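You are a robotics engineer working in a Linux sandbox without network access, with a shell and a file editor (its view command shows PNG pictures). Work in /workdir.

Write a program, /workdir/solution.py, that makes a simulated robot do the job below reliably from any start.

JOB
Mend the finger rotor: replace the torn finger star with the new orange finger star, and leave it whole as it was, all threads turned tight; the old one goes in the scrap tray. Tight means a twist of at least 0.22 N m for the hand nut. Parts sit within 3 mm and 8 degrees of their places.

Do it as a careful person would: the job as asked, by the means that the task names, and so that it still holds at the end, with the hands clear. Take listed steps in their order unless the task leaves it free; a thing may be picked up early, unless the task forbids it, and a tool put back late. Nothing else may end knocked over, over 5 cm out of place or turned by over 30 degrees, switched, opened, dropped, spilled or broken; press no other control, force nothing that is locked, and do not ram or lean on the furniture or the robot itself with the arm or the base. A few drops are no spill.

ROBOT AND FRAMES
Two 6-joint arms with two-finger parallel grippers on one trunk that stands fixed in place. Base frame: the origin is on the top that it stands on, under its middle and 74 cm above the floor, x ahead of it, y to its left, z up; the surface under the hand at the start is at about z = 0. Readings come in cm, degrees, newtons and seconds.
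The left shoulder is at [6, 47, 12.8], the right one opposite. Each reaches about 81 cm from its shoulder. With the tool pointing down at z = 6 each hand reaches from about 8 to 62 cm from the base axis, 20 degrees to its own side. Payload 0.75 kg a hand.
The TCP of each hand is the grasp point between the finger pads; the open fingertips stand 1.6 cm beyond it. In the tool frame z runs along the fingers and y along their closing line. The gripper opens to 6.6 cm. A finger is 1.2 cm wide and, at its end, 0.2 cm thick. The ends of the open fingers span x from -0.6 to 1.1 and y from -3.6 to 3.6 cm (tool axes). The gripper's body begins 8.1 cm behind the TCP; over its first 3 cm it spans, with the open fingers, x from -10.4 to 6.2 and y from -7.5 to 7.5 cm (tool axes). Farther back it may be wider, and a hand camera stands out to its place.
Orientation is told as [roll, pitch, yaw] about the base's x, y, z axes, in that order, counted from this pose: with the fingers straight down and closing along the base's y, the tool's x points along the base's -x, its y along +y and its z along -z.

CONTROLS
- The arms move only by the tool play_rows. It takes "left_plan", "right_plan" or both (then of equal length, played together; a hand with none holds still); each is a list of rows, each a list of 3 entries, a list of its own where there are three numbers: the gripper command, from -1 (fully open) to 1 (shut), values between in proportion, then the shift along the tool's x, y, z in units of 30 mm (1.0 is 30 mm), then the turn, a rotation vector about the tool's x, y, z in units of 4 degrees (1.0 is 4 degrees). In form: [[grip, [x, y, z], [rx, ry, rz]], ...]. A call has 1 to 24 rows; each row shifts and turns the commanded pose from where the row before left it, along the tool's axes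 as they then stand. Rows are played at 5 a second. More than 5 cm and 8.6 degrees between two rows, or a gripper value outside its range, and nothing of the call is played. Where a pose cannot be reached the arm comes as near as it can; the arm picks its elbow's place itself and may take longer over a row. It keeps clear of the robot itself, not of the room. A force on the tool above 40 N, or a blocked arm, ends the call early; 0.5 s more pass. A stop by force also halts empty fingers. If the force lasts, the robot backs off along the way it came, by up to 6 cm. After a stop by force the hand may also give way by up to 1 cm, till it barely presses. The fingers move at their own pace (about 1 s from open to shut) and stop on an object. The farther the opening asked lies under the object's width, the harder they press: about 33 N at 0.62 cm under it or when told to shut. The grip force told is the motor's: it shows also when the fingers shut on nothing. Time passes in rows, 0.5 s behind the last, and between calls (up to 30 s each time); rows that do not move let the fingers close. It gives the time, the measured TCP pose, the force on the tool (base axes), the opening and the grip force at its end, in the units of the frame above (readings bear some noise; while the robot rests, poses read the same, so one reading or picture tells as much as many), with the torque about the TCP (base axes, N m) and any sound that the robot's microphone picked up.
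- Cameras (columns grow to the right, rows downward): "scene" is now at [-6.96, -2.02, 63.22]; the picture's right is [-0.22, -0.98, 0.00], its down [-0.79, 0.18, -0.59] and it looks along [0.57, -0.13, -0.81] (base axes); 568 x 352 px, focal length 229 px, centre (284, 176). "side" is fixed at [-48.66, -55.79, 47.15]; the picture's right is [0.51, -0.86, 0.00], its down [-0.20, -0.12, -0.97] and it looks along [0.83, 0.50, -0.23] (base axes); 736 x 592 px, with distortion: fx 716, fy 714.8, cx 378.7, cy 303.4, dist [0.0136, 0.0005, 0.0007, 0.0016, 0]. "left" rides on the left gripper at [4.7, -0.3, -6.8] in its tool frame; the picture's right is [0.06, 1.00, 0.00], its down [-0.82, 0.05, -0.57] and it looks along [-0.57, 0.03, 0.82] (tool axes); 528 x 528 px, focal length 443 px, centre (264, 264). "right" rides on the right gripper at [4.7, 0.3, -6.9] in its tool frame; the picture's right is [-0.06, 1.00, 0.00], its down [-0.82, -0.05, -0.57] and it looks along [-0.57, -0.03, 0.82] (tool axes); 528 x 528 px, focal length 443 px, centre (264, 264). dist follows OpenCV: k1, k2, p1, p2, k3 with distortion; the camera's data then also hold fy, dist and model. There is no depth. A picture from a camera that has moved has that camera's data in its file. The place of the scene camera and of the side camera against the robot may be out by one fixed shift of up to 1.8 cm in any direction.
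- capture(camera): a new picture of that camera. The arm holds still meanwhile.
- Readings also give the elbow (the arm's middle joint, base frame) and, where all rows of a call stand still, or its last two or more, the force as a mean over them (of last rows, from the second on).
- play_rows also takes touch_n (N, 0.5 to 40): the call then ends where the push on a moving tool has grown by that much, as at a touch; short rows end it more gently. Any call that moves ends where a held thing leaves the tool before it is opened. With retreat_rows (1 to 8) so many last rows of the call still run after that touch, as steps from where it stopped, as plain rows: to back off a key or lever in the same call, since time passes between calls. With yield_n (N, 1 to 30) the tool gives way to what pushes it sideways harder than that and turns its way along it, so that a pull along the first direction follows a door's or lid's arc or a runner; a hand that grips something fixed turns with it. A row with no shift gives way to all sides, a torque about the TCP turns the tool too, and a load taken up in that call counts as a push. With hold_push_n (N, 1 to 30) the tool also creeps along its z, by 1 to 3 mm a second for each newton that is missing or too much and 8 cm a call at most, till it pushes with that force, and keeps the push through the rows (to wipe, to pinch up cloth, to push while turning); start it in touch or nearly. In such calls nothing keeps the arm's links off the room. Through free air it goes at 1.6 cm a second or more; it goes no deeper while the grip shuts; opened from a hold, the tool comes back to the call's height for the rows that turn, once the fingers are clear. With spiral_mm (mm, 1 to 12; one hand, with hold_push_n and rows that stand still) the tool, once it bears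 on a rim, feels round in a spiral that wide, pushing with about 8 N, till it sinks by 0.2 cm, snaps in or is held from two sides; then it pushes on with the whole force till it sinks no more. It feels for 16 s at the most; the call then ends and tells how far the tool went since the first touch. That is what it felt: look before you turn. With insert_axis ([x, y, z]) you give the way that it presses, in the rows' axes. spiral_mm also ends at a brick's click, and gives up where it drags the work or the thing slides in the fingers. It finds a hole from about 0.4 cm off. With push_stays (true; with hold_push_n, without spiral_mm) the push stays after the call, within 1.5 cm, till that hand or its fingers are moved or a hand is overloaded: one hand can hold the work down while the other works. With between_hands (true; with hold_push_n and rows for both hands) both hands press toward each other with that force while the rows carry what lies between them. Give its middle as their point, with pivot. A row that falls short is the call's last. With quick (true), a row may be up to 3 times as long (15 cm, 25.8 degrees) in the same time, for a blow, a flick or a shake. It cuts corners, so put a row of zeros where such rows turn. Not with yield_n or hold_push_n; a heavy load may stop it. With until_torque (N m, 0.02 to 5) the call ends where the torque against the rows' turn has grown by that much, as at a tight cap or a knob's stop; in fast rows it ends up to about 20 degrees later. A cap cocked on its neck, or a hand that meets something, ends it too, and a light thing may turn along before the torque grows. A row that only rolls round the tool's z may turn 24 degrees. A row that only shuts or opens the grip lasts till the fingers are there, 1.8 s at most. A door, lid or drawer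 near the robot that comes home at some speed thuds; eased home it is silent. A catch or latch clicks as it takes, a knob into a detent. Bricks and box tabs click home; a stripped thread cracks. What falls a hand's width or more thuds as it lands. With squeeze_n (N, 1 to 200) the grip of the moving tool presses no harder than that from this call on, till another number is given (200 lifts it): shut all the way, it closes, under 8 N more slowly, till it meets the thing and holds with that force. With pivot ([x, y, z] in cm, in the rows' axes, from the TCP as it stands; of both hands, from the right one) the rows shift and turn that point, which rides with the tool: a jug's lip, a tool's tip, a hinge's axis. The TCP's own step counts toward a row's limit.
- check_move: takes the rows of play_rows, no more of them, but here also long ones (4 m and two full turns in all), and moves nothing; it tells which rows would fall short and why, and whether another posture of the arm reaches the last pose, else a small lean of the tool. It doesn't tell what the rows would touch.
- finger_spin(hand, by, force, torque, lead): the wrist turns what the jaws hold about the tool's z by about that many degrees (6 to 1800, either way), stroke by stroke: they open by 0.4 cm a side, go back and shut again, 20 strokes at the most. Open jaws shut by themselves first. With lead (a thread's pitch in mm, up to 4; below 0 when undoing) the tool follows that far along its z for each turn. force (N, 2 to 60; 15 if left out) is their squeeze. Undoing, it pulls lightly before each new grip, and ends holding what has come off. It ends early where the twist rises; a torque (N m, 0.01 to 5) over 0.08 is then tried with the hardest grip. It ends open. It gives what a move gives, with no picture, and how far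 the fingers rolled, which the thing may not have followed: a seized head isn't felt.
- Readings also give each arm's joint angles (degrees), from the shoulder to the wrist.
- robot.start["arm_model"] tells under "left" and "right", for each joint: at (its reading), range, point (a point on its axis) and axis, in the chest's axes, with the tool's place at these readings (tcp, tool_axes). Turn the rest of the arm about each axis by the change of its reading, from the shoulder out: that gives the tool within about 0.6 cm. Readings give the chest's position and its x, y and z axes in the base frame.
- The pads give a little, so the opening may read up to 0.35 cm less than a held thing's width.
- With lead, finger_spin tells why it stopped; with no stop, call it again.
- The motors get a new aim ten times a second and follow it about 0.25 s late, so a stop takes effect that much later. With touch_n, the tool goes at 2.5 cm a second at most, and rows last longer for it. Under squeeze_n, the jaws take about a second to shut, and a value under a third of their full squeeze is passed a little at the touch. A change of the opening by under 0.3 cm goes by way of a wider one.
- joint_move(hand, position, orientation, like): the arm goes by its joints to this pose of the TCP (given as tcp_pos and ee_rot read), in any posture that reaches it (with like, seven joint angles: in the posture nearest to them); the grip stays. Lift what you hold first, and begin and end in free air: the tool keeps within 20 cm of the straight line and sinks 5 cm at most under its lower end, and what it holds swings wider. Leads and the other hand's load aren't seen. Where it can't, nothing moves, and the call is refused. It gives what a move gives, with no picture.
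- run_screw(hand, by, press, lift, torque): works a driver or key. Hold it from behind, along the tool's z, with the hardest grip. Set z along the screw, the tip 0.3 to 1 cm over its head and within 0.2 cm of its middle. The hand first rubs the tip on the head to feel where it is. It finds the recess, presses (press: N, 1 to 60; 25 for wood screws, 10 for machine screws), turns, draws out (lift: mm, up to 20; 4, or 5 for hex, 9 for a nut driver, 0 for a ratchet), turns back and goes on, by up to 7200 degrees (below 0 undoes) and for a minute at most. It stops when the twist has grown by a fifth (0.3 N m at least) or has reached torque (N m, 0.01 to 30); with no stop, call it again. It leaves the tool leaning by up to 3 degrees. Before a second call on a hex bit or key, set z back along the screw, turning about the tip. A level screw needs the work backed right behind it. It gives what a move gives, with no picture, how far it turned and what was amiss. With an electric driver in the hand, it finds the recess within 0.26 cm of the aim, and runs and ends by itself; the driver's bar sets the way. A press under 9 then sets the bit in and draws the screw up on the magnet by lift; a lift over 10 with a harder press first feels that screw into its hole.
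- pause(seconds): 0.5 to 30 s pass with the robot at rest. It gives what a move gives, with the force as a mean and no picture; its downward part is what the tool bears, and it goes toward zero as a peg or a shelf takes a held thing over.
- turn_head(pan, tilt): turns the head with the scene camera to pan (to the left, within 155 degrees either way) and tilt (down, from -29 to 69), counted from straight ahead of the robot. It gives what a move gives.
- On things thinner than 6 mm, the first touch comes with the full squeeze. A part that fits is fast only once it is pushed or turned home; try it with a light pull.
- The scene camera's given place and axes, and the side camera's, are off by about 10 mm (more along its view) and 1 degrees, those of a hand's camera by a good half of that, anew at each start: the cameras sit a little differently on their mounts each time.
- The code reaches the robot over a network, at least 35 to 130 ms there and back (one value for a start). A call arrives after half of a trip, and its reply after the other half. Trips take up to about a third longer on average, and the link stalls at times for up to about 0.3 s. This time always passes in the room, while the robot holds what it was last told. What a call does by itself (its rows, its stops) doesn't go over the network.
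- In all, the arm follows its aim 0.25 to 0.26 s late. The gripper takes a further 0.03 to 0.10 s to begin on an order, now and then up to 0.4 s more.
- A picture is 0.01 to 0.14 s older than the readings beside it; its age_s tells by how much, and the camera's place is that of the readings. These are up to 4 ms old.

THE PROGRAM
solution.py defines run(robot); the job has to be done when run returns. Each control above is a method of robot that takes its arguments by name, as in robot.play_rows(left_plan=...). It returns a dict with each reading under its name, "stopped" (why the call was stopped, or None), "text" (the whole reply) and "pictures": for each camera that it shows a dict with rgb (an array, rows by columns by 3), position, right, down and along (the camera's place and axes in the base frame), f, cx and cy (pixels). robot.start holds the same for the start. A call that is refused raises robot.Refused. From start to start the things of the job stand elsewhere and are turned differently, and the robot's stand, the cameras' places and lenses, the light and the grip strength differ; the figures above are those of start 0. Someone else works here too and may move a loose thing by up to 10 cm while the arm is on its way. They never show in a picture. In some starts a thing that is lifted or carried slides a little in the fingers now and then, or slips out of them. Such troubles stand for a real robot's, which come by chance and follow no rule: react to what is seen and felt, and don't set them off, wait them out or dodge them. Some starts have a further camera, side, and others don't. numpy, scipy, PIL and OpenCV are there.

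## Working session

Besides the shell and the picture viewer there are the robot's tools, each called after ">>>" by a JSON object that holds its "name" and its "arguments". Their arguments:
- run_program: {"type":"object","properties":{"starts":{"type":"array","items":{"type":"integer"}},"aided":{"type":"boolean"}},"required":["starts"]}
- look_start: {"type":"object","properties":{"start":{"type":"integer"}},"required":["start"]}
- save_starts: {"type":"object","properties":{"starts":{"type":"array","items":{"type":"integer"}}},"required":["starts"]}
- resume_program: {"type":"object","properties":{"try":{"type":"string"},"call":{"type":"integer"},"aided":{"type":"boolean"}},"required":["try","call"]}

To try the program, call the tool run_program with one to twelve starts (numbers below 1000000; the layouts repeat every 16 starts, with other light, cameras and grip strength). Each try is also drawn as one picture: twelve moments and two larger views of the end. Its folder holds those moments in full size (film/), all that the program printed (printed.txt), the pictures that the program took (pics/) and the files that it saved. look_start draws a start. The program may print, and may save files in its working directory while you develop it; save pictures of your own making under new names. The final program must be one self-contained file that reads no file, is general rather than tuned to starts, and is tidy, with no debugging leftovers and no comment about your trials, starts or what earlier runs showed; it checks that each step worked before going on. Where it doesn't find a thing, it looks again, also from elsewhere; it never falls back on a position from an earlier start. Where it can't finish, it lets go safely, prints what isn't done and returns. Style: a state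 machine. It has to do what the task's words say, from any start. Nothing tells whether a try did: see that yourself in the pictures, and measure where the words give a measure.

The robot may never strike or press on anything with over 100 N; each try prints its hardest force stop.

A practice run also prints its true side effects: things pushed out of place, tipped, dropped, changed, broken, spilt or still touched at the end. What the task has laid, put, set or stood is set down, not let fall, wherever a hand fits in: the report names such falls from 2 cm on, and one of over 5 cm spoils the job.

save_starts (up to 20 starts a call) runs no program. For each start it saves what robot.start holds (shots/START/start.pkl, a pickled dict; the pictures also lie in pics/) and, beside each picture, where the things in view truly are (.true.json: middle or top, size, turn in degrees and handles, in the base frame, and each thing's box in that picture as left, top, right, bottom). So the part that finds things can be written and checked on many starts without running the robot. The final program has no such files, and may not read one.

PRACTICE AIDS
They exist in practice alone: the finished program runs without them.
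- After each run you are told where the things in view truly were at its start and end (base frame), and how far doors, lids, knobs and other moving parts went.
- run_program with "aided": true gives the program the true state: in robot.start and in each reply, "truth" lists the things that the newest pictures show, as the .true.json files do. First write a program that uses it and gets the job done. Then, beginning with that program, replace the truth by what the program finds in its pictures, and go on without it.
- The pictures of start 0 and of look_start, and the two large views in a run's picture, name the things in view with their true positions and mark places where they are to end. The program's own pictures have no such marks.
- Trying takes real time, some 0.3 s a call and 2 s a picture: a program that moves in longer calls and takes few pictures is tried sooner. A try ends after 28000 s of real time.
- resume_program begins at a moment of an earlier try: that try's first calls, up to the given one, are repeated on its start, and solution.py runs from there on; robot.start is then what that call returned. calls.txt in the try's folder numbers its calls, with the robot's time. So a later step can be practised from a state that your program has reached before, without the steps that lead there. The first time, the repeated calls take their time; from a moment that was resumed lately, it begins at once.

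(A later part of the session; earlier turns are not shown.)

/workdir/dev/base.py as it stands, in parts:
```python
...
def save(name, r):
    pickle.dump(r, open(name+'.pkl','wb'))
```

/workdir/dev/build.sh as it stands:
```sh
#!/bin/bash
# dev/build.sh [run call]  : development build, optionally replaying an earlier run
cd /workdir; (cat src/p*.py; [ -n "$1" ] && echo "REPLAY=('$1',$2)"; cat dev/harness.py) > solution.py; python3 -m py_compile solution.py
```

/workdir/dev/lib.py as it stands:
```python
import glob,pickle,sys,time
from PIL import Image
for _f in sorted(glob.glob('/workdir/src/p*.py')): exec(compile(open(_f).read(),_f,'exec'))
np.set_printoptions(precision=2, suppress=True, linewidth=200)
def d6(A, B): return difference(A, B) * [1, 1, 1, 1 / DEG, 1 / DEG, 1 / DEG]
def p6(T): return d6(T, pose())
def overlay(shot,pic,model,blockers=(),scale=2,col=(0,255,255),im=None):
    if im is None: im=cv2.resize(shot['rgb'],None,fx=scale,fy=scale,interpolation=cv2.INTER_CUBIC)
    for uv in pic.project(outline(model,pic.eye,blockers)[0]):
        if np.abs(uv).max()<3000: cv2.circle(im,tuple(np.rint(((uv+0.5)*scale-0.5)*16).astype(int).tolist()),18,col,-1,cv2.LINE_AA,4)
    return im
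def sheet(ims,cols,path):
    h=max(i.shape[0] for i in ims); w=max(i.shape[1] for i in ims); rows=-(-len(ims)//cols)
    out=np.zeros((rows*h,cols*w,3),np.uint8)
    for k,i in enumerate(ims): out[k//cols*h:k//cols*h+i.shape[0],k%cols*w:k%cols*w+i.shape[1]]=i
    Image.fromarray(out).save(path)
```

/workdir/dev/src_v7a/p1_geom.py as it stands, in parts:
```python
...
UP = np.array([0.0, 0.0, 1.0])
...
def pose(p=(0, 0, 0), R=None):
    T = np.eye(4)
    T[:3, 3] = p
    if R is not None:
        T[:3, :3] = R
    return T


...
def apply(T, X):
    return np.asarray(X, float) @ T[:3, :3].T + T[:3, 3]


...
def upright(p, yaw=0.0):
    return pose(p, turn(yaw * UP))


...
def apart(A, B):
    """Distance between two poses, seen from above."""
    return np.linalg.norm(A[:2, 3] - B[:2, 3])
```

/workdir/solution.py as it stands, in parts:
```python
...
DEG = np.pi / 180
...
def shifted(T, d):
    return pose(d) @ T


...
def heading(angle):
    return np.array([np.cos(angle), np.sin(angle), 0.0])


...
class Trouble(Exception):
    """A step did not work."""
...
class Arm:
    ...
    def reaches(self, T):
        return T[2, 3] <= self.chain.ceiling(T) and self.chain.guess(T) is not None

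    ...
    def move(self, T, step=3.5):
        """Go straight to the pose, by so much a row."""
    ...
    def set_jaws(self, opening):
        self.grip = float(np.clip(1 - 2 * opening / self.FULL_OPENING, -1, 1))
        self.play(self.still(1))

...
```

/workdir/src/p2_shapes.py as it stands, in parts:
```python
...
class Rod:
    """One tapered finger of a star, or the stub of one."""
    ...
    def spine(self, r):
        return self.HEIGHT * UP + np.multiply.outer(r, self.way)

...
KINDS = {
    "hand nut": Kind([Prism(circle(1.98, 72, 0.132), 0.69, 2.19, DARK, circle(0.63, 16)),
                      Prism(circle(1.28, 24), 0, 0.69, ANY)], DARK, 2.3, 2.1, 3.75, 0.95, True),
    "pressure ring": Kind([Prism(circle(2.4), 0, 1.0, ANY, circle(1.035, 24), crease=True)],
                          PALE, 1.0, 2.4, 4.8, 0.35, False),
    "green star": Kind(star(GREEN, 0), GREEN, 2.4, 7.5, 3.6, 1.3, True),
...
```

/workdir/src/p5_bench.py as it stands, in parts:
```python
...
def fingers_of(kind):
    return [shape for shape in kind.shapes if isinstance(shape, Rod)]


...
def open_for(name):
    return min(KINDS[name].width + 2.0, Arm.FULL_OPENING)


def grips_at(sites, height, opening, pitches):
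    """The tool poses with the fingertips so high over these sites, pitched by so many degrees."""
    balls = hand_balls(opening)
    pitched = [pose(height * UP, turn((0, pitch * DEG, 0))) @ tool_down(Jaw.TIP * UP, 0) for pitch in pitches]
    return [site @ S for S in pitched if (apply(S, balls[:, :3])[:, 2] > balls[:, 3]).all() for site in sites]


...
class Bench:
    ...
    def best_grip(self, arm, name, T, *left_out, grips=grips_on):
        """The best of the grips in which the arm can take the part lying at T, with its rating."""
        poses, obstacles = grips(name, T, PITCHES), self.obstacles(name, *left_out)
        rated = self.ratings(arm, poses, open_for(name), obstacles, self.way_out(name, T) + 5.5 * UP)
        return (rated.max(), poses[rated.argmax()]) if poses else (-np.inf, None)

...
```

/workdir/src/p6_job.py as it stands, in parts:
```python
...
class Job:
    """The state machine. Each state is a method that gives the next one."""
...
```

```bash
cd /workdir && for s in 0 7; do echo "== $s"; grep -v '   \. ' runs/023_start$s/notes.txt | sed -n '/TEST DROP/,$p' | cut -c1-220 | head -40; done; ls dev/t3*.py; head -50 dev/t33.py
```

```text
== 0
[160] TROUBLE TEST DROP of the torn star, 11.6 cm toward -174
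[160] STATE recover torn star left
[165] look over [ 29.58 -35.14  -0.01   0.01   0.     1.08] [ 51.  -28.6   0.    0.    0.   -9. ] 66
[165] STATE choose torn star left
[165] STATE search torn star left
[167] look over [ 29.57 -35.14  -0.01   0.01   0.     1.15] [ 50.8 -29.2   0.    0.    0.   -9. ] 62
[167] search [array([9.6, 4.8]), array([11.78,  3.67]), array([25. ,  5.4]), array([30. , -9.4]), array([33.6, -6. ]), array([33., -9.]), array([ 32.8, -12. ]), array([36.2, -7.6]), array([ 35.6, -10.6]), array([35.55,  
[170] on table torn star ['0.71/176', '0.71/176', '0.08/20'] [ 9.7   4.89  0.02  0.06 -0.14  4.56] [([9.7, 4.9, 1.2], -86.0, 0)]
[170] STATE choose torn star left
[170] STATE pick_up new star left
[170] grip right False rated 2.6 lean 0
[176] on table new star ['0.98/218', '0.98/218'] [32.91 -8.86  0.   -0.22  0.16 53.52] [([32.9, -9.0, 1.2], -157.0, 0)]
[178] on table new star ['0.94/199', '0.93/198'] [32.89 -8.84  0.01 -0.21  0.18 53.57] [([32.9, -9.0, 1.2], -157.0, 0)]
[182] in hand new star ['0.89'] 131 [-0.02  0.03 -0.07  0.61  0.06 -0.07] sits [-0.11  0.    2.84] 0.5 [([32.9, -9.0, 5.4], -157.0, 0)]
[182] STATE deliver new star right
[182] STATE hand_over new star right
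[184] in hand new star ['0.87'] 129 [ 0.    0.   -0.   -0.06 -0.01  0.01] sits [-0.12 -0.    2.84] 0.5 [([14.0, -14.0, 5.6], 180.0, 0)]
[185] lowered [-0.15 -0.04  0.67  0.25 -0.05 -0.32]
[188] touched [-0.2  -0.18  0.03 -0.54  0.05 -0.32]
[191] on table new star ['0.98/215', '0.98/215'] [ 13.84 -14.23   0.04  -0.12   0.1   29.66] [([13.7, -14.3, 1.2], 179.0, 0)]
[191] STATE choose new star right
[191] STATE pick_up new star right
[191] grip left False rated 0.4 lean 15
[196] on table new star ['0.93/169', '0.92/168', '0.07/15'] [ 13.85 -14.25   0.07   0.16   0.07  29.32] [([13.7, -14.3, 1.2], 179.0, 0)]
[198] on table new star ['0.90/158', '0.90/159', '0.08/15'] [ 13.82 -14.25   0.08   0.16   0.02  29.27] [([13.7, -14.3, 1.2], 179.0, 0)]
[204] in hand new star ['0.88'] 113 [ 0.   -0.05 -0.01 -0.2   0.06 -0.16] sits [0.53 0.   3.27] 14.5 [([13.7, -13.9, 4.1], 179.0, 1)]
[204] STATE deliver new star left
[204] STATE park new star left
[208] in hand new star ['0.89'] 115 [-0.01  0.    0.    0.11  0.21  0.01] sits [0.54 0.   3.26] 14.8 [([42.0, 41.6, 5.1], -105.0, 1)]
[209] lowered [ 0.21 -0.13  0.69 -0.27 -0.28  0.08]
[212] touched [ 0.03 -0.08  0.01  0.05  0.47 -1.4 ]
[215] on table new star ['0.98/180', '0.97/179', '0.05/11'] [ 42.03  41.9    0.03   0.26   0.19 103.53] [([42.0, 41.8, 1.2], -107.0, 0)]
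[215] STATE choose new star left
[215] STATE pick_up new star left
[215] grip left False rated 2.9 lean 0
[218] on table new star ['0.99/206', '0.99/206', '0.06/14'] [ 42.06  41.92   0.03   0.25   0.25 103.48] [([42.0, 41.8, 1.2], -107.0, 0)]
[220] on table new star ['0.96/190', '0.96/190', '0.09/19'] [42.03 41.92  0.03  0.1   0.21 43.52] [([42.0, 41.8, 1.2], -107.0, 0)]
[224] in hand new star ['0.89'] 116 [ 0.01 -0.09 -0.02 -0.03 -0.22  0.06] sits [ 0.05 -0.01  2.84] 0.4 [([41.9, 41.8, 5.4], -107.0, 0)]
[224] STATE deliver new star left
[224] STATE mount new star left
== 7
[162] TROUBLE TEST DROP of the torn star, 11.8 cm toward -144
[162] STATE recover torn star left
[167] look over [ 28.86 -35.41  -0.01   0.01   0.    -0.34] [ 45.4 -30.6   0.    0.    0.    0. ] 58
[167] STATE choose torn star left
[167] STATE search torn star left
[169] look over [ 28.87 -35.38  -0.01   0.01   0.01  -0.02] [ 45.4 -30.4   0.    0.    0.    0. ] 57
[169] search [array([14.6, -2.2]), array([13.81, -1.77]), array([25.2,  5.2]), array([28. , -7.8]), array([30.6, -6. ]), array([30.8, -9. ]), array([ 30.6, -12. ]), array([33.4, -7.4]), array([ 33.4, -10.6]), array([35.5
[171] on table torn star ['0.40/95', '0.40/94', '0.40/103', '0.24/64', '0.41/104', '0.29/76'] [14.6  -2.31  0.85  5.32 -7.64  3.01] [([14.4, -2.1, 1.7], -86.0, 11)]
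[173] on table torn star ['0.39/94', '0.39/93', '0.37/96', '0.20/52', '0.36/93', '0.29/77'] [14.6  -2.07 -0.    0.21 -0.27  4.28] [([14.4, -2.1, 1.7], -86.0, 11)]
[175] on table torn star ['0.08/19'] [28.19 -7.81  0.   -0.03 -0.09 25.41] [([14.4, -2.1, 1.7], -86.0, 11)]
[177] on table torn star ['0.08/19', '0.08/20', '0.06/14'] [30.43 -5.84 -0.02  0.08  0.17 26.91] [([14.4, -2.1, 1.7], -86.0, 11)]
[179] on table torn star ['0.12/30', '0.10/26'] [ 30.14 -11.77   0.    -0.06   0.12  19.67] [([14.4, -2.1, 1.7], -86.0, 11)]
[181] on table torn star ['0.06/16', '0.06/16'] [33.12 -7.33  0.04 -0.2   0.01 24.62] [([14.4, -2.1, 1.7], -86.0, 11)]
[183] on table torn star ['0.10/26', '0.10/24'] [ 33.54 -10.24   0.04  -0.13  -0.12  23.06] [([14.4, -2.1, 1.7], -86.0, 11)]
[186] on table torn star ['0.00/0', '0.00/1', '0.01/3'] [35.52  4.79  0.    0.    0.   -0.37] [([14.4, -2.1, 1.7], -86.0, 11)]
[188] on table torn star ['0.00/0', '0.09/16', '0.00/0', '0.02/5'] [29.59 15.22  0.    0.    0.   -0.37] [([14.4, -2.1, 1.7], -86.0, 11)]
[190] on table torn star ['0.01/3', '0.54/64', '0.00/0', '0.02/5', '0.60/72', '0.28/32'] [14.44 -1.71  0.78  6.54 -7.27  2.19] [([14.4, -2.1, 1.7], -86.0, 11)]
[190] STATE choose torn star left
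[190] STATE pick_up torn star left
[190] grip right True rated 0.7 lean 0
[194] on table torn star ['0.29/12'] [14.62 -1.78  0.8   6.42 -7.31  1.51] [([14.4, -2.1, 1.7], -86.0, 11)]
[194] STATE choose torn star right
[194] STATE search torn star right
[197] look over [ 28.85 -35.39  -0.01   0.01   0.01  -0.31] [ 45.4 -30.6   0.    0.    0.    0. ] 58
[197] search [array([14.6, -2.2]), array([14.44, -1.71]), array([25.2,  5.2]), array([28. , -7.8]), array([ 28.2, -10.8]), array([30.8, -9. ]), array([ 31., -12.]), array([33.4, -7.2]), array([ 33.6, -10.2]), array([35.5
[199] on table torn star ['0.37/84', '0.37/83', '0.42/103', '0.24/60', '0.42/104', '0.28/70'] [14.63 -2.3   0.86  5.34 -7.66  3.02] [([14.4, -2.1, 1.7], -86.0, 11)]
[201] on table torn star ['0.35/82', '0.35/81', '0.39/98', '0.25/63', '0.39/98', '0.29/72'] [14.63 -2.31  0.87  5.43 -7.77  2.89] [([14.4, -2.1, 1.7], -86.0, 11)]
[203] on table torn star ['0.08/20'] [28.04 -8.01 -0.02 -0.18  0.14 23.9 ] [([14.4, -2.1, 1.7], -86.0, 11)]
[205] on table torn star ['0.11/28'] [ 28.38 -10.89   0.02   0.16   0.06  25.19] [([14.4, -2.1, 1.7], -86.0, 11)]
[207] on table torn star ['0.08/20', '0.10/25'] [ 31.05 -12.09   0.01  -0.03  -0.03  26.19] [([14.4, -2.1, 1.7], -86.0, 11)]
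[209] on table torn star ['0.07/18', '0.06/15'] [33.24 -7.23  0.01 -0.09  0.02 26.18] [([14.4, -2.1, 1.7], -86.0, 11)]
[211] on table torn star ['0.08/21', '0.09/24'] [ 33.42 -10.23   0.04   0.14  -0.03  24.55] [([14.4, -2.1, 1.7], -86.0, 11)]
[214] on table torn star ['0.00/0', '0.00/0', '0.00/1'] [35.52  4.79  0.    0.    0.   -0.37] [([14.4, -2.1, 1.7], -86.0, 11)]
[216] on table torn star ['0.00/0', '0.07/12', '0.00/0', '0.02/5'] [29.59 15.22  0.    0.    0.   -0.37] [([14.4, -2.1, 1.7], -86.0, 11)]
[218] on table torn star ['0.00/0', '0.54/68', '0.00/0', '0.02/4', '0.59/71', '0.30/35'] [14.45 -1.7   0.77  6.52 -7.25  2.25] [([14.4, -2.1, 1.7], -86.0, 11)]
[218] STATE choose torn star left
[218] STATE pick_up torn star left
[218] grip right True rated 0.7 lean 0
[222] on table torn star ['0.24/11'] [14.62 -1.77  0.79  6.43 -7.29  1.59] [([14.4, -2.1, 1.7], -86.0, 11)]
[222] STATE choose torn star right
dev/t3.py
dev/t30.py
dev/t31.py
dev/t32.py
dev/t33.py
"""which fingers of the torn star are whole, in the rotor's frame, and how long the stubs are"""
exec(open('/workdir/dev/lib.py').read())
import re
for run in sorted(glob.glob('runs/01[589]_*')):
    m=[l for l in open(run+'/notes.txt') if 'on shaft torn star' in l]
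    if not m: continue
    k=int(re.match(r'\[(\d+)\]',m[0])[1]); L=pickle.load(open(run+'/log.pkl','rb')); shot=L[k][2]['pictures']['left']
    pic=Picture(shot,Picture.told_pose(shot)); R=pose((23.5,0 if '_start211' in run or 'start227' in run or 'start35' in run or 'start19' in run else 5,0))
    model=rotor_model(['torn star'])
    _,T=sweep(pic,model,R,grid(span(3,.3),span(3,.3),span(1,1)),span(8,4)*DEG,2); f=fit(pic,model,T,spread(2,2,4,6),(14,10,7,5,3,2,2),(),12)
    out=[]
    for rod in KINDS['torn star'].shapes[1:]:
        r=np.arange(2.2,7.4,.1); px=pic.project(apply(f.pose@pose(11*UP),rod.spine(r))); col=np.stack([pic.lookup(pic.rgb[...,c],px) for c in range(3)],1)
        ok=(pic.lookup(pic.tint,px)==WARM)&(col[:,0]<1.35); bad=np.flatnonzero(~ok&pic.within(px)); out.append('%.1f'%(r[bad[0]] if len(bad) else 7.5))
    print(run[5:],'%.2f'%f.quality,out)
```

```bash
cd /workdir && cat dev/lib.py && cat > dev/t34.py <<'E'
exec(open('/workdir/dev/lib.py').read())
L=pickle.load(open('runs/023_start7/log.pkl','rb'))
ims=[]
for k in (171,173,190,194):
    p=L[k][2]['pictures']; s=[x for x in p if x in('left','right')][0]
    ims.append(p[s]['rgb'])
from PIL import Image
Image.fromarray(np.vstack([np.hstack(ims[:2]),np.hstack(ims[2:])])).save('dev/v34.png')
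E
python3 dev/t34.py
```

```text
import glob,pickle,sys,time
from PIL import Image
for _f in sorted(glob.glob('/workdir/src/p*.py')): exec(compile(open(_f).read(),_f,'exec'))
np.set_printoptions(precision=2, suppress=True, linewidth=200)
def d6(A, B): return difference(A, B) * [1, 1, 1, 1 / DEG, 1 / DEG, 1 / DEG]
def p6(T): return d6(T, pose())
def overlay(shot,pic,model,blockers=(),scale=2,col=(0,255,255),im=None):
    if im is None: im=cv2.resize(shot['rgb'],None,fx=scale,fy=scale,interpolation=cv2.INTER_CUBIC)
    for uv in pic.project(outline(model,pic.eye,blockers)[0]):
        if np.abs(uv).max()<3000: cv2.circle(im,tuple(np.rint(((uv+0.5)*scale-0.5)*16).astype(int).tolist()),18,col,-1,cv2.LINE_AA,4)
    return im
def sheet(ims,cols,path):
    h=max(i.shape[0] for i in ims); w=max(i.shape[1] for i in ims); rows=-(-len(ims)//cols)
    out=np.zeros((rows*h,cols*w,3),np.uint8)
    for k,i in enumerate(ims): out[k//cols*h:k//cols*h+i.shape[0],k%cols*w:k%cols*w+i.shape[1]]=i
    Image.fromarray(out).save(path)
```

View /workdir/dev/v34.png

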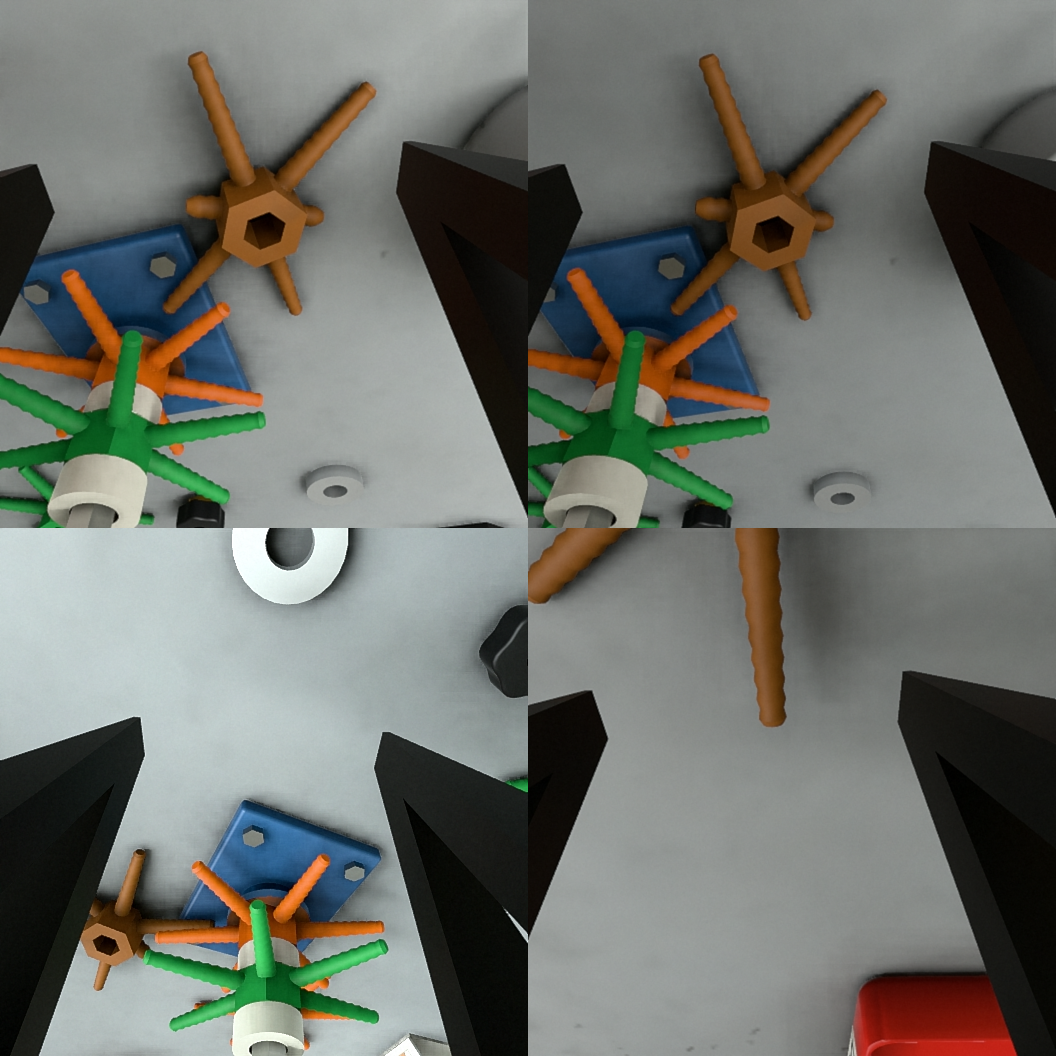

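```bash
cd /workdir && cat > dev/t35.py <<'E'
"""coverage of landing places of the torn star round the rotor"""
exec(open('/workdir/dev/lib.py').read())
class R:
    class Refused(Exception): pass
def dbg(*a): pass
r=R(); r.start=d=pickle.load(open('shots/0/start.pkl','rb'))
job=Job(r); b=job.bench; b.rotor=pose((23.5,5,0)); b.tray=pose((29,-35,0)); b.stack=[]
def away(name,T,pitches):
    places = [apply(T, rod.spine(5.8)) - Rod.HEIGHT * UP for rod in fingers_of(KINDS[name]) if rod.is_whole]
    sites = [upright(p, np.arctan2(*(p-T[:3, 3])[1::-1])) for p in places]
    return grips_at(sites, 0.4, open_for(name), pitches)
rng=np.random.default_rng(0)
name=sys.argv[1]
for x in range(40,4,-3):
    row=''
    for y in range(23,-16,-3):
        T=upright((x,y,0),rng.uniform(0,6.28))
        if apart(T,b.rotor)<8 or apart(T,pose())<9: row+='  '; continue
        b.loose={name:T}; c='X'
        for ch,g in (('h',grips_on),('f',finger_grips),('a',away)):
            if any(np.isfinite(b.best_grip(a,name,T,grips=g)[0]) for a in job.arms): c=ch; break
        row+=c+' '
    print('%3d'%x,row,flush=True)
E
time python3 dev/t35.py 'torn star'; python3 dev/t11.py 0 1 3
```

```text
 40 h h h h h h h h h h h h h 
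 37 h h h h h h h h h h h h h 
 34 h h h h h h h h h h h h h 
 31 h h h h h h   h h h h h h 
 28 h h h h           h h h h 
 25 h h h h           h h h h 
 22 h h h h           h h h h 
 19 h h h h           h h h h 
 16 h h h h h h   f f h h h h 
 13 h h h h h h f X h h h h h 
 10 h h h h h h X X h h h h h 
  7 h h h h h h         h h h 
0 new at 33,-9 | tor l>12,-10 | get tor [2.8, 2.4] | tor r>30,-35 | get new [-4.3, 2.7] | new r>12,-10 | get new [2.7, 2.6] | OK 5.7
1 new at 23,-9 | tor l>39,42 | get new [-1.5, 2.0] | new r>12,-10 | get new [2.5, 2.9] | get tor [2.8, -inf] | tor l>12,-10 | get tor [2.6, 1.8] | tor r>29,-35 | OK 7.4
3 new at 35,-7 | tor l>10,10 | get tor [1.6, 1.3] | tor r>29,-40 | get new [-inf, -0.2] | new r>41,0 | get new [0.3, 0.3] | new l>49,14 | get new [3.0, -inf] | OK 13.3
real	0m14.876s
user	0m14.953s
sys	0m0.056s
```

```bash
cd /workdir && cat > dev/hack.py <<'E'
_deliver, _run2 = Job.deliver, run
def deliver(s):
    arm, name = s.arm, s.part
    rng = np.random.default_rng(int(s.robot.start['pictures']['scene']['rgb'].sum()))
    if hasattr(s, 'dropped') or name != ('green star' if rng.random() < 0.3 else 'torn star'):
        return _deliver(s)
    s.dropped = True
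    d, ang = rng.uniform(11, 13.5), rng.choice([-150, -135, -30, -10, 20, 140]) + rng.uniform(-8, 8)
    T = shifted(arm.tool, d * heading(ang * DEG))
    if not arm.reaches(T):
        ang = 30; T = shifted(arm.tool, d * heading(ang * DEG))
    arm.move(T, step=3)
    arm.set_jaws(5.6); s.robot.pause(seconds=1.0)
    raise Trouble('TEST DROP of the %s, %.1f cm toward %.0f' % (name, d, ang))
def run(robot):
    Job.deliver = deliver
    _run2(robot)
E
dev/build.sh; cat dev/hack.py >> solution.py; python3 -m py_compile solution.py
```

```text
(no output)
```

>>> {"name": "run_program", "arguments": {"starts": [0,2,4,5,6,7,8,9], "aided": true}}

```text
start 0: the program ran to its end; ended at 678 s after 440 calls; force stops 0; side effects: none; picture: runs/024_start0/film.png
truly, at the start (base frame, cm): orange finger star middle [23.5, 5.0, 4.2], turned -90.0 degrees; spacer middle [23.5, 5.0, 6.2], turned -90.0 degrees; green finger star middle [23.5, 5.0, 8.2], turned -90.0 degrees; spacer middle [23.5, 5.0, 10.2], turned -90.0 degrees; orange finger star middle [32.9, -9.0, 1.2], turned -157.0 degrees; spacer middle [23.5, 5.0, 14.2], turned -90.0 degrees; green finger star middle [23.5, 5.0, 16.2], turned -90.0 degrees; pressure ring middle [23.5, 5.0, 17.9], turned -90.0 degrees; hand nut middle [23.5, 5.0, 19.5], turned -90.0 degrees; torn finger star middle [23.5, 5.0, 12.2], turned -90.0 degrees; rotor scrap top [29.0, -35.0, 0.4], turned -90.0 degrees; scrap tray middle [29.0, -35.0, 1.8], turned -90.0 degrees; leaflet middle [60.2, -30.1, 13.3], turned -98.0 degrees
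truly, at the end (base frame, cm): orange finger star middle [23.5, 5.0, 4.2], turned -90.0 degrees; spacer middle [23.5, 5.0, 6.2], turned -90.0 degrees; green finger star middle [23.5, 5.0, 8.2], turned -89.0 degrees; spacer middle [23.5, 5.0, 10.2], turned -90.0 degrees; orange finger star middle [23.5, 5.0, 12.2], turned -89.0 degrees; spacer middle [23.5, 5.1, 14.2], turned -96.0 degrees; green finger star middle [23.5, 5.0, 16.2], turned -90.0 degrees; pressure ring middle [23.5, 5.0, 17.9], turned -154.0 degrees; hand nut middle [23.5, 5.0, 19.5], turned 108.0 degrees; torn finger star middle [28.9, -35.4, 1.6], turned -165.0 degrees; rotor scrap top [29.0, -35.0, 0.4], turned -90.0 degrees; scrap tray middle [29.0, -35.0, 1.8], turned -90.0 degrees; filter screen middle [44.5, -55.0, 2.9], turned -98.0 degrees; leaflet middle [60.2, -30.1, 13.3], turned -98.0 degrees; grease box middle [65.0, 49.0, 3.5], turned -84.0 degrees
deliver: TEST DROP of the green star, 11.9 cm toward 139
The rotor is mended, its nut is tight and the torn star lies in the scrap tray.

start 2: the program ran to its end; ended at 613 s after 386 calls; force stops 0; side effects: none; picture: runs/024_start2/film.png
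truly, at the start (base frame, cm): orange finger star middle [23.5, 5.0, 4.2], turned -90.0 degrees; spacer middle [23.5, 5.0, 6.2], turned -90.0 degrees; green finger star middle [23.5, 5.0, 8.2], turned -90.0 degrees; spacer middle [23.5, 5.0, 10.2], turned -90.0 degrees; orange finger star middle [23.0, -13.6, 1.2], turned 165.0 degrees; spacer middle [23.5, 5.0, 14.2], turned -90.0 degrees; green finger star middle [23.5, 5.0, 16.2], turned -90.0 degrees; pressure ring middle [23.5, 5.0, 17.9], turned -90.0 degrees; hand nut middle [23.5, 5.0, 19.5], turned -90.0 degrees; torn finger star middle [23.5, 5.0, 12.2], turned -90.0 degrees; rotor scrap top [29.0, -35.0, 0.4], turned -90.0 degrees; leaflet middle [52.8, -22.4, 13.3], turned -89.0 degrees; scrap tray middle [29.0, -35.0, 1.8], turned -90.0 degrees
truly, at the end (base frame, cm): orange finger star middle [23.5, 5.0, 4.2], turned -90.0 degrees; spacer middle [23.6, 5.0, 6.2], turned -90.0 degrees; green finger star middle [23.5, 5.0, 8.2], turned -90.0 degrees; spacer middle [23.4, 5.0, 10.2], turned -92.0 degrees; orange finger star middle [23.5, 5.0, 12.2], turned 150.0 degrees; spacer middle [23.6, 5.0, 14.2], turned 45.0 degrees; green finger star middle [23.5, 5.0, 16.2], turned -90.0 degrees; pressure ring middle [23.5, 5.0, 17.9], turned -152.0 degrees; hand nut middle [23.5, 5.0, 19.5], turned 107.0 degrees; torn finger star middle [29.5, -34.9, 1.6], turned -135.0 degrees; rotor scrap top [29.0, -35.0, 0.4], turned -90.0 degrees; filter screen middle [44.5, -55.0, 2.9], turned -98.0 degrees; scrap tray middle [29.0, -35.0, 1.8], turned -90.0 degrees; leaflet middle [52.8, -22.4, 13.3], turned -89.0 degrees; grease box middle [65.0, 49.0, 3.5], turned -84.0 degrees
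deliver: TEST DROP of the torn star, 11.4 cm toward -142
The rotor is mended, its nut is tight and the torn star lies in the scrap tray.

start 4: the program ran to its end; ended at 666 s after 441 calls; force stops 0; side effects: none; picture: runs/024_start4/film.png
truly, at the start (base frame, cm): orange finger star middle [23.5, 5.0, 4.2], turned -90.0 degrees; spacer middle [23.5, 5.0, 6.2], turned -90.0 degrees; green finger star middle [23.5, 5.0, 8.2], turned -90.0 degrees; spacer middle [23.5, 5.0, 10.2], turned -90.0 degrees; orange finger star middle [15.7, -12.2, 1.2], turned 160.0 degrees; spacer middle [23.5, 5.0, 14.2], turned -90.0 degrees; green finger star middle [23.5, 5.0, 16.2], turned -90.0 degrees; pressure ring middle [23.5, 5.0, 17.9], turned -90.0 degrees; hand nut middle [23.5, 5.0, 19.5], turned -90.0 degrees; torn finger star middle [23.5, 5.0, 12.2], turned -90.0 degrees; rotor scrap top [29.0, -35.0, 0.4], turned -90.0 degrees; leaflet middle [54.9, -21.0, 13.3], turned -101.0 degrees; scrap tray middle [29.0, -35.0, 1.8], turned -90.0 degrees
truly, at the end (base frame, cm): orange finger star middle [23.5, 5.0, 4.2], turned -90.0 degrees; spacer middle [23.5, 5.0, 6.2], turned -90.0 degrees; green finger star middle [23.5, 5.0, 8.2], turned -90.0 degrees; spacer middle [23.5, 5.0, 10.2], turned -90.0 degrees; orange finger star middle [23.5, 4.9, 12.2], turned 150.0 degrees; spacer middle [23.5, 5.0, 14.2], turned -109.0 degrees; green finger star middle [23.5, 5.0, 16.2], turned -90.0 degrees; pressure ring middle [23.5, 5.1, 17.9], turned -145.0 degrees; hand nut middle [23.5, 5.0, 19.5], turned 168.0 degrees; torn finger star middle [29.6, -35.4, 1.6], turned 120.0 degrees; rotor scrap top [29.0, -35.0, 0.4], turned -90.0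 degrees; scrap tray middle [29.0, -35.0, 1.8], turned -90.0 degrees; filter screen middle [44.5, -55.0, 2.9], turned -98.0 degrees; leaflet middle [54.9, -21.0, 13.3], turned -101.0 degrees; grease box middle [65.0, 49.0, 3.5], turned -84.0 degrees
deliver: TEST DROP of the green star, 12.6 cm toward 30
The rotor is mended, its nut is tight and the torn star lies in the scrap tray.

start 5: the program ran to its end; ended at 1173 s after 777 calls; force stops 0; side effects: none; picture: runs/024_start5/film.png
truly, at the start (base frame, cm): orange finger star middle [23.5, 5.0, 4.2], turned -90.0 degrees; spacer middle [23.5, 5.0, 6.2], turned -90.0 degrees; green finger star middle [23.5, 5.0, 8.2], turned -90.0 degrees; spacer middle [23.5, 5.0, 10.2], turned -90.0 degrees; orange finger star middle [20.9, -10.4, 1.2], turned 76.0 degrees; spacer middle [23.5, 5.0, 14.2], turned -90.0 degrees; green finger star middle [23.5, 5.0, 16.2], turned -90.0 degrees; pressure ring middle [23.5, 5.0, 17.9], turned -90.0 degrees; hand nut middle [23.5, 5.0, 19.5], turned -90.0 degrees; torn finger star middle [23.5, 5.0, 12.2], turned -90.0 degrees; rotor scrap top [29.0, -35.0, 0.4], turned -90.0 degrees; leaflet middle [56.8, -22.7, 13.3], turned -75.0 degrees; scrap tray middle [29.0, -35.0, 1.8], turned -90.0 degrees
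truly, at the end (base frame, cm): 
deliver: TEST DROP of the torn star, 12.3 cm toward 30
park: the torn star is not where it was set down
Not done: the spacer is not on the rotor; the green star is not on the rotor; the pressure ring is not on the rotor; the hand nut is not on the rotor; the torn star is not in the scrap tray; the hand nut has not been turned tight

start 6: the program ran to its end; ended at 627 s after 410 calls; force stops 0; side effects: none; picture: runs/024_start6/film.png
truly, at the start (base frame, cm): orange finger star middle [23.5, 5.0, 4.2], turned -90.0 degrees; spacer middle [23.5, 5.0, 6.2], turned -90.0 degrees; green finger star middle [23.5, 5.0, 8.2], turned -90.0 degrees; spacer middle [23.5, 5.0, 10.2], turned -90.0 degrees; orange finger star middle [36.5, -12.2, 1.2], turned -130.0 degrees; spacer middle [23.5, 5.0, 14.2], turned -90.0 degrees; green finger star middle [23.5, 5.0, 16.2], turned -90.0 degrees; pressure ring middle [23.5, 5.0, 17.9], turned -90.0 degrees; hand nut middle [23.5, 5.0, 19.5], turned -90.0 degrees; torn finger star middle [23.5, 5.0, 12.2], turned -90.0 degrees; rotor scrap top [29.0, -35.0, 0.4], turned -90.0 degrees; scrap tray middle [29.0, -35.0, 1.8], turned -90.0 degrees; leaflet middle [59.0, -10.8, 13.3], turned -90.0 degrees
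truly, at the end (base frame, cm): orange finger star middle [23.5, 5.0, 4.2], turned -91.0 degrees; spacer middle [23.5, 5.0, 6.2], turned -90.0 degrees; green finger star middle [23.5, 5.0, 8.2], turned -92.0 degrees; spacer middle [23.5, 5.0, 10.2], turned -90.0 degrees; orange finger star middle [23.5, 5.0, 12.2], turned -30.0 degrees; spacer middle [23.5, 4.9, 14.2], turned -115.0 degrees; green finger star middle [23.5, 5.0, 16.2], turned -91.0 degrees; pressure ring middle [23.5, 5.1, 17.9], turned -153.0 degrees; hand nut middle [23.5, 5.0, 19.5], turned 108.0 degrees; torn finger star middle [28.6, -35.3, 1.6], turned 164.0 degrees; rotor scrap top [29.0, -35.0, 0.4], turned -90.0 degrees; scrap tray middle [29.0, -35.0, 1.8], turned -90.0 degrees; filter screen middle [44.5, -55.0, 2.9], turned -98.0 degrees; grease box middle [65.0, 49.0, 3.5], turned -84.0 degrees
deliver: TEST DROP of the green star, 12.8 cm toward 30
The rotor is mended, its nut is tight and the torn star lies in the scrap tray.

start 7: the program ran to its end; ended at 744 s after 532 calls; force stops 0; side effects: none; picture: runs/024_start7/film.png
truly, at the start (base frame, cm): orange finger star middle [23.5, 5.0, 4.2], turned -90.0 degrees; spacer middle [23.5, 5.0, 6.2], turned -90.0 degrees; green finger star middle [23.5, 5.0, 8.2], turned -90.0 degrees; spacer middle [23.5, 5.0, 10.2], turned -90.0 degrees; orange finger star middle [30.8, -8.8, 1.2], turned -40.0 degrees; spacer middle [23.5, 5.0, 14.2], turned -90.0 degrees; green finger star middle [23.5, 5.0, 16.2], turned -90.0 degrees; pressure ring middle [23.5, 5.0, 17.9], turned -90.0 degrees; hand nut middle [23.5, 5.0, 19.5], turned -90.0 degrees; torn finger star middle [23.5, 5.0, 12.2], turned -90.0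 degrees; rotor scrap top [29.0, -35.0, 0.4], turned -90.0 degrees; leaflet middle [54.6, -28.9, 13.3], turned -90.0 degrees; scrap tray middle [29.0, -35.0, 1.8], turned -90.0 degrees
truly, at the end (base frame, cm): orange finger star middle [23.5, 5.0, 4.2], turned -90.0 degrees; spacer middle [23.5, 5.0, 6.2], turned -90.0 degrees; green finger star middle [23.5, 5.0, 8.2], turned -92.0 degrees; spacer middle [23.5, 5.0, 10.2], turned -92.0 degrees; orange finger star middle [23.5, 5.0, 12.2], turned -30.0 degrees; spacer middle [23.5, 5.1, 14.1], turned -114.0 degrees; green finger star middle [23.5, 5.0, 16.1], turned 89.0 degrees; pressure ring middle [23.5, 5.1, 17.8], turned -150.0 degrees; hand nut middle [26.3, 26.6, 1.2], turned -63.0 degrees; torn finger star middle [29.1, -35.3, 1.6], turned -164.0 degrees; rotor scrap top [29.0, -35.0, 0.4], turned -90.0 degrees; scrap tray middle [29.0, -35.0, 1.8], turned -90.0 degrees; filter screen middle [44.5, -55.0, 2.9], turned -98.0 degrees; leaflet middle [54.6, -28.9, 13.3], turned -90.0 degrees; grease box middle [65.0, 49.0, 3.5], turned -84.0 degrees
deliver: TEST DROP of the green star, 12.8 cm toward 30
mount: the green star does not go down to its seat
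pick_up: the hand nut is not in the jaws
screw_on: the hand nut has not taken its thread
screw_on: the hand nut has not taken its thread
park: the hand nut is not where it was set down
take_off: the pressure ring is not seen on the shaft
take_off: the pressure ring is not seen on the shaft
take_off: the pressure ring is not seen on the shaft
take_off: the pressure ring is not seen on the shaft
take_off: the pressure ring is not seen on the shaft
take_off: the pressure ring is not seen on the shaft
take_off: the pressure ring is not seen on the shaft
take_off: the pressure ring is not seen on the shaft
Not done: the hand nut is not on the rotor; the hand nut has not been turned tight

start 8: the program ran to its end; ended at 648 s after 419 calls; force stops 0; side effects: none; picture: runs/024_start8/film.png
truly, at the start (base frame, cm): orange finger star middle [23.5, 5.0, 4.2], turned -90.0 degrees; spacer middle [23.5, 5.0, 6.2], turned -90.0 degrees; green finger star middle [23.5, 5.0, 8.2], turned -90.0 degrees; spacer middle [23.5, 5.0, 10.2], turned -90.0 degrees; orange finger star middle [23.2, -10.4, 1.2], turned 147.0 degrees; spacer middle [23.5, 5.0, 14.2], turned -90.0 degrees; green finger star middle [23.5, 5.0, 16.2], turned -90.0 degrees; pressure ring middle [23.5, 5.0, 17.9], turned -90.0 degrees; hand nut middle [23.5, 5.0, 19.5], turned -90.0 degrees; torn finger star middle [23.5, 5.0, 12.2], turned -90.0 degrees; rotor scrap top [29.0, -35.0, 0.4], turned -90.0 degrees; scrap tray middle [29.0, -35.0, 1.8], turned -90.0 degrees; leaflet middle [54.3, -13.7, 13.3], turned -88.0 degrees
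truly, at the end (base frame, cm): orange finger star middle [23.5, 5.0, 4.2], turned -84.0 degrees; spacer middle [23.5, 5.0, 6.2], turned -86.0 degrees; green finger star middle [23.5, 5.0, 8.2], turned -84.0 degrees; spacer middle [23.6, 5.0, 10.2], turned -85.0 degrees; orange finger star middle [23.5, 5.0, 12.2], turned -150.0 degrees; spacer middle [23.5, 5.0, 14.2], turned 159.0 degrees; green finger star middle [23.5, 4.9, 16.2], turned -90.0 degrees; pressure ring middle [23.4, 5.0, 17.9], turned -156.0 degrees; hand nut middle [23.5, 5.0, 19.5], turned 107.0 degrees; torn finger star middle [28.7, -35.3, 1.6], turned -150.0 degrees; rotor scrap top [29.0, -35.0, 0.4], turned -90.0 degrees; scrap tray middle [29.0, -35.0, 1.8], turned -90.0 degrees; filter screen middle [44.5, -55.0, 2.9], turned -98.0 degrees; grease box middle [65.0, 49.0, 3.5], turned -84.0 degrees
deliver: TEST DROP of the torn star, 11.4 cm toward -140
The rotor is mended, its nut is tight and the torn star lies in the scrap tray.

start 9: the program ran to its end; ended at 692 s after 436 calls; force stops 0; side effects: none; picture: runs/024_start9/film.png
truly, at the start (base frame, cm): orange finger star middle [23.5, 5.0, 4.2], turned -90.0 degrees; spacer middle [23.5, 5.0, 6.2], turned -90.0 degrees; green finger star middle [23.5, 5.0, 8.2], turned -90.0 degrees; spacer middle [23.5, 5.0, 10.2], turned -90.0 degrees; orange finger star middle [33.5, -6.4, 1.2], turned -112.0 degrees; spacer middle [23.5, 5.0, 14.2], turned -90.0 degrees; green finger star middle [23.5, 5.0, 16.2], turned -90.0 degrees; pressure ring middle [23.5, 5.0, 17.9], turned -90.0 degrees; hand nut middle [23.5, 5.0, 19.5], turned -90.0 degrees; torn finger star middle [23.5, 5.0, 12.2], turned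 -90.0 degrees; rotor scrap top [29.0, -35.0, 0.4], turned -90.0 degrees; scrap tray middle [29.0, -35.0, 1.8], turned -90.0 degrees; leaflet middle [57.3, -23.0, 13.3], turned -94.0 degrees
truly, at the end (base frame, cm): orange finger star middle [23.5, 5.0, 4.2], turned -90.0 degrees; spacer middle [23.6, 5.0, 6.2], turned -90.0 degrees; green finger star middle [23.5, 5.0, 8.2], turned -90.0 degrees; spacer middle [23.4, 5.0, 10.2], turned -91.0 degrees; orange finger star middle [23.5, 4.9, 12.2], turned -90.0 degrees; spacer middle [23.5, 5.1, 14.2], turned -114.0 degrees; green finger star middle [23.5, 5.0, 16.2], turned -30.0 degrees; pressure ring middle [23.5, 4.9, 17.9], turned -24.0 degrees; hand nut middle [23.5, 5.0, 19.5], turned 106.0 degrees; torn finger star middle [28.5, -35.2, 1.6], turned 15.0 degrees; rotor scrap top [29.0, -35.0, 0.4], turned -90.0 degrees; filter screen middle [44.5, -55.0, 2.9], turned -98.0 degrees; scrap tray middle [29.0, -35.0, 1.8], turned -90.0 degrees; leaflet middle [57.3, -23.0, 13.3], turned -94.0 degrees; grease box middle [65.0, 49.0, 3.5], turned -84.0 degrees
deliver: TEST DROP of the torn star, 11.6 cm toward 30
mount: the left arm was stopped in row 9 (left hand): the held thing left the tool; the commanded pose is now the measured one
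The rotor is mended, its nut is tight and the torn star lies in the scrap tray.
```

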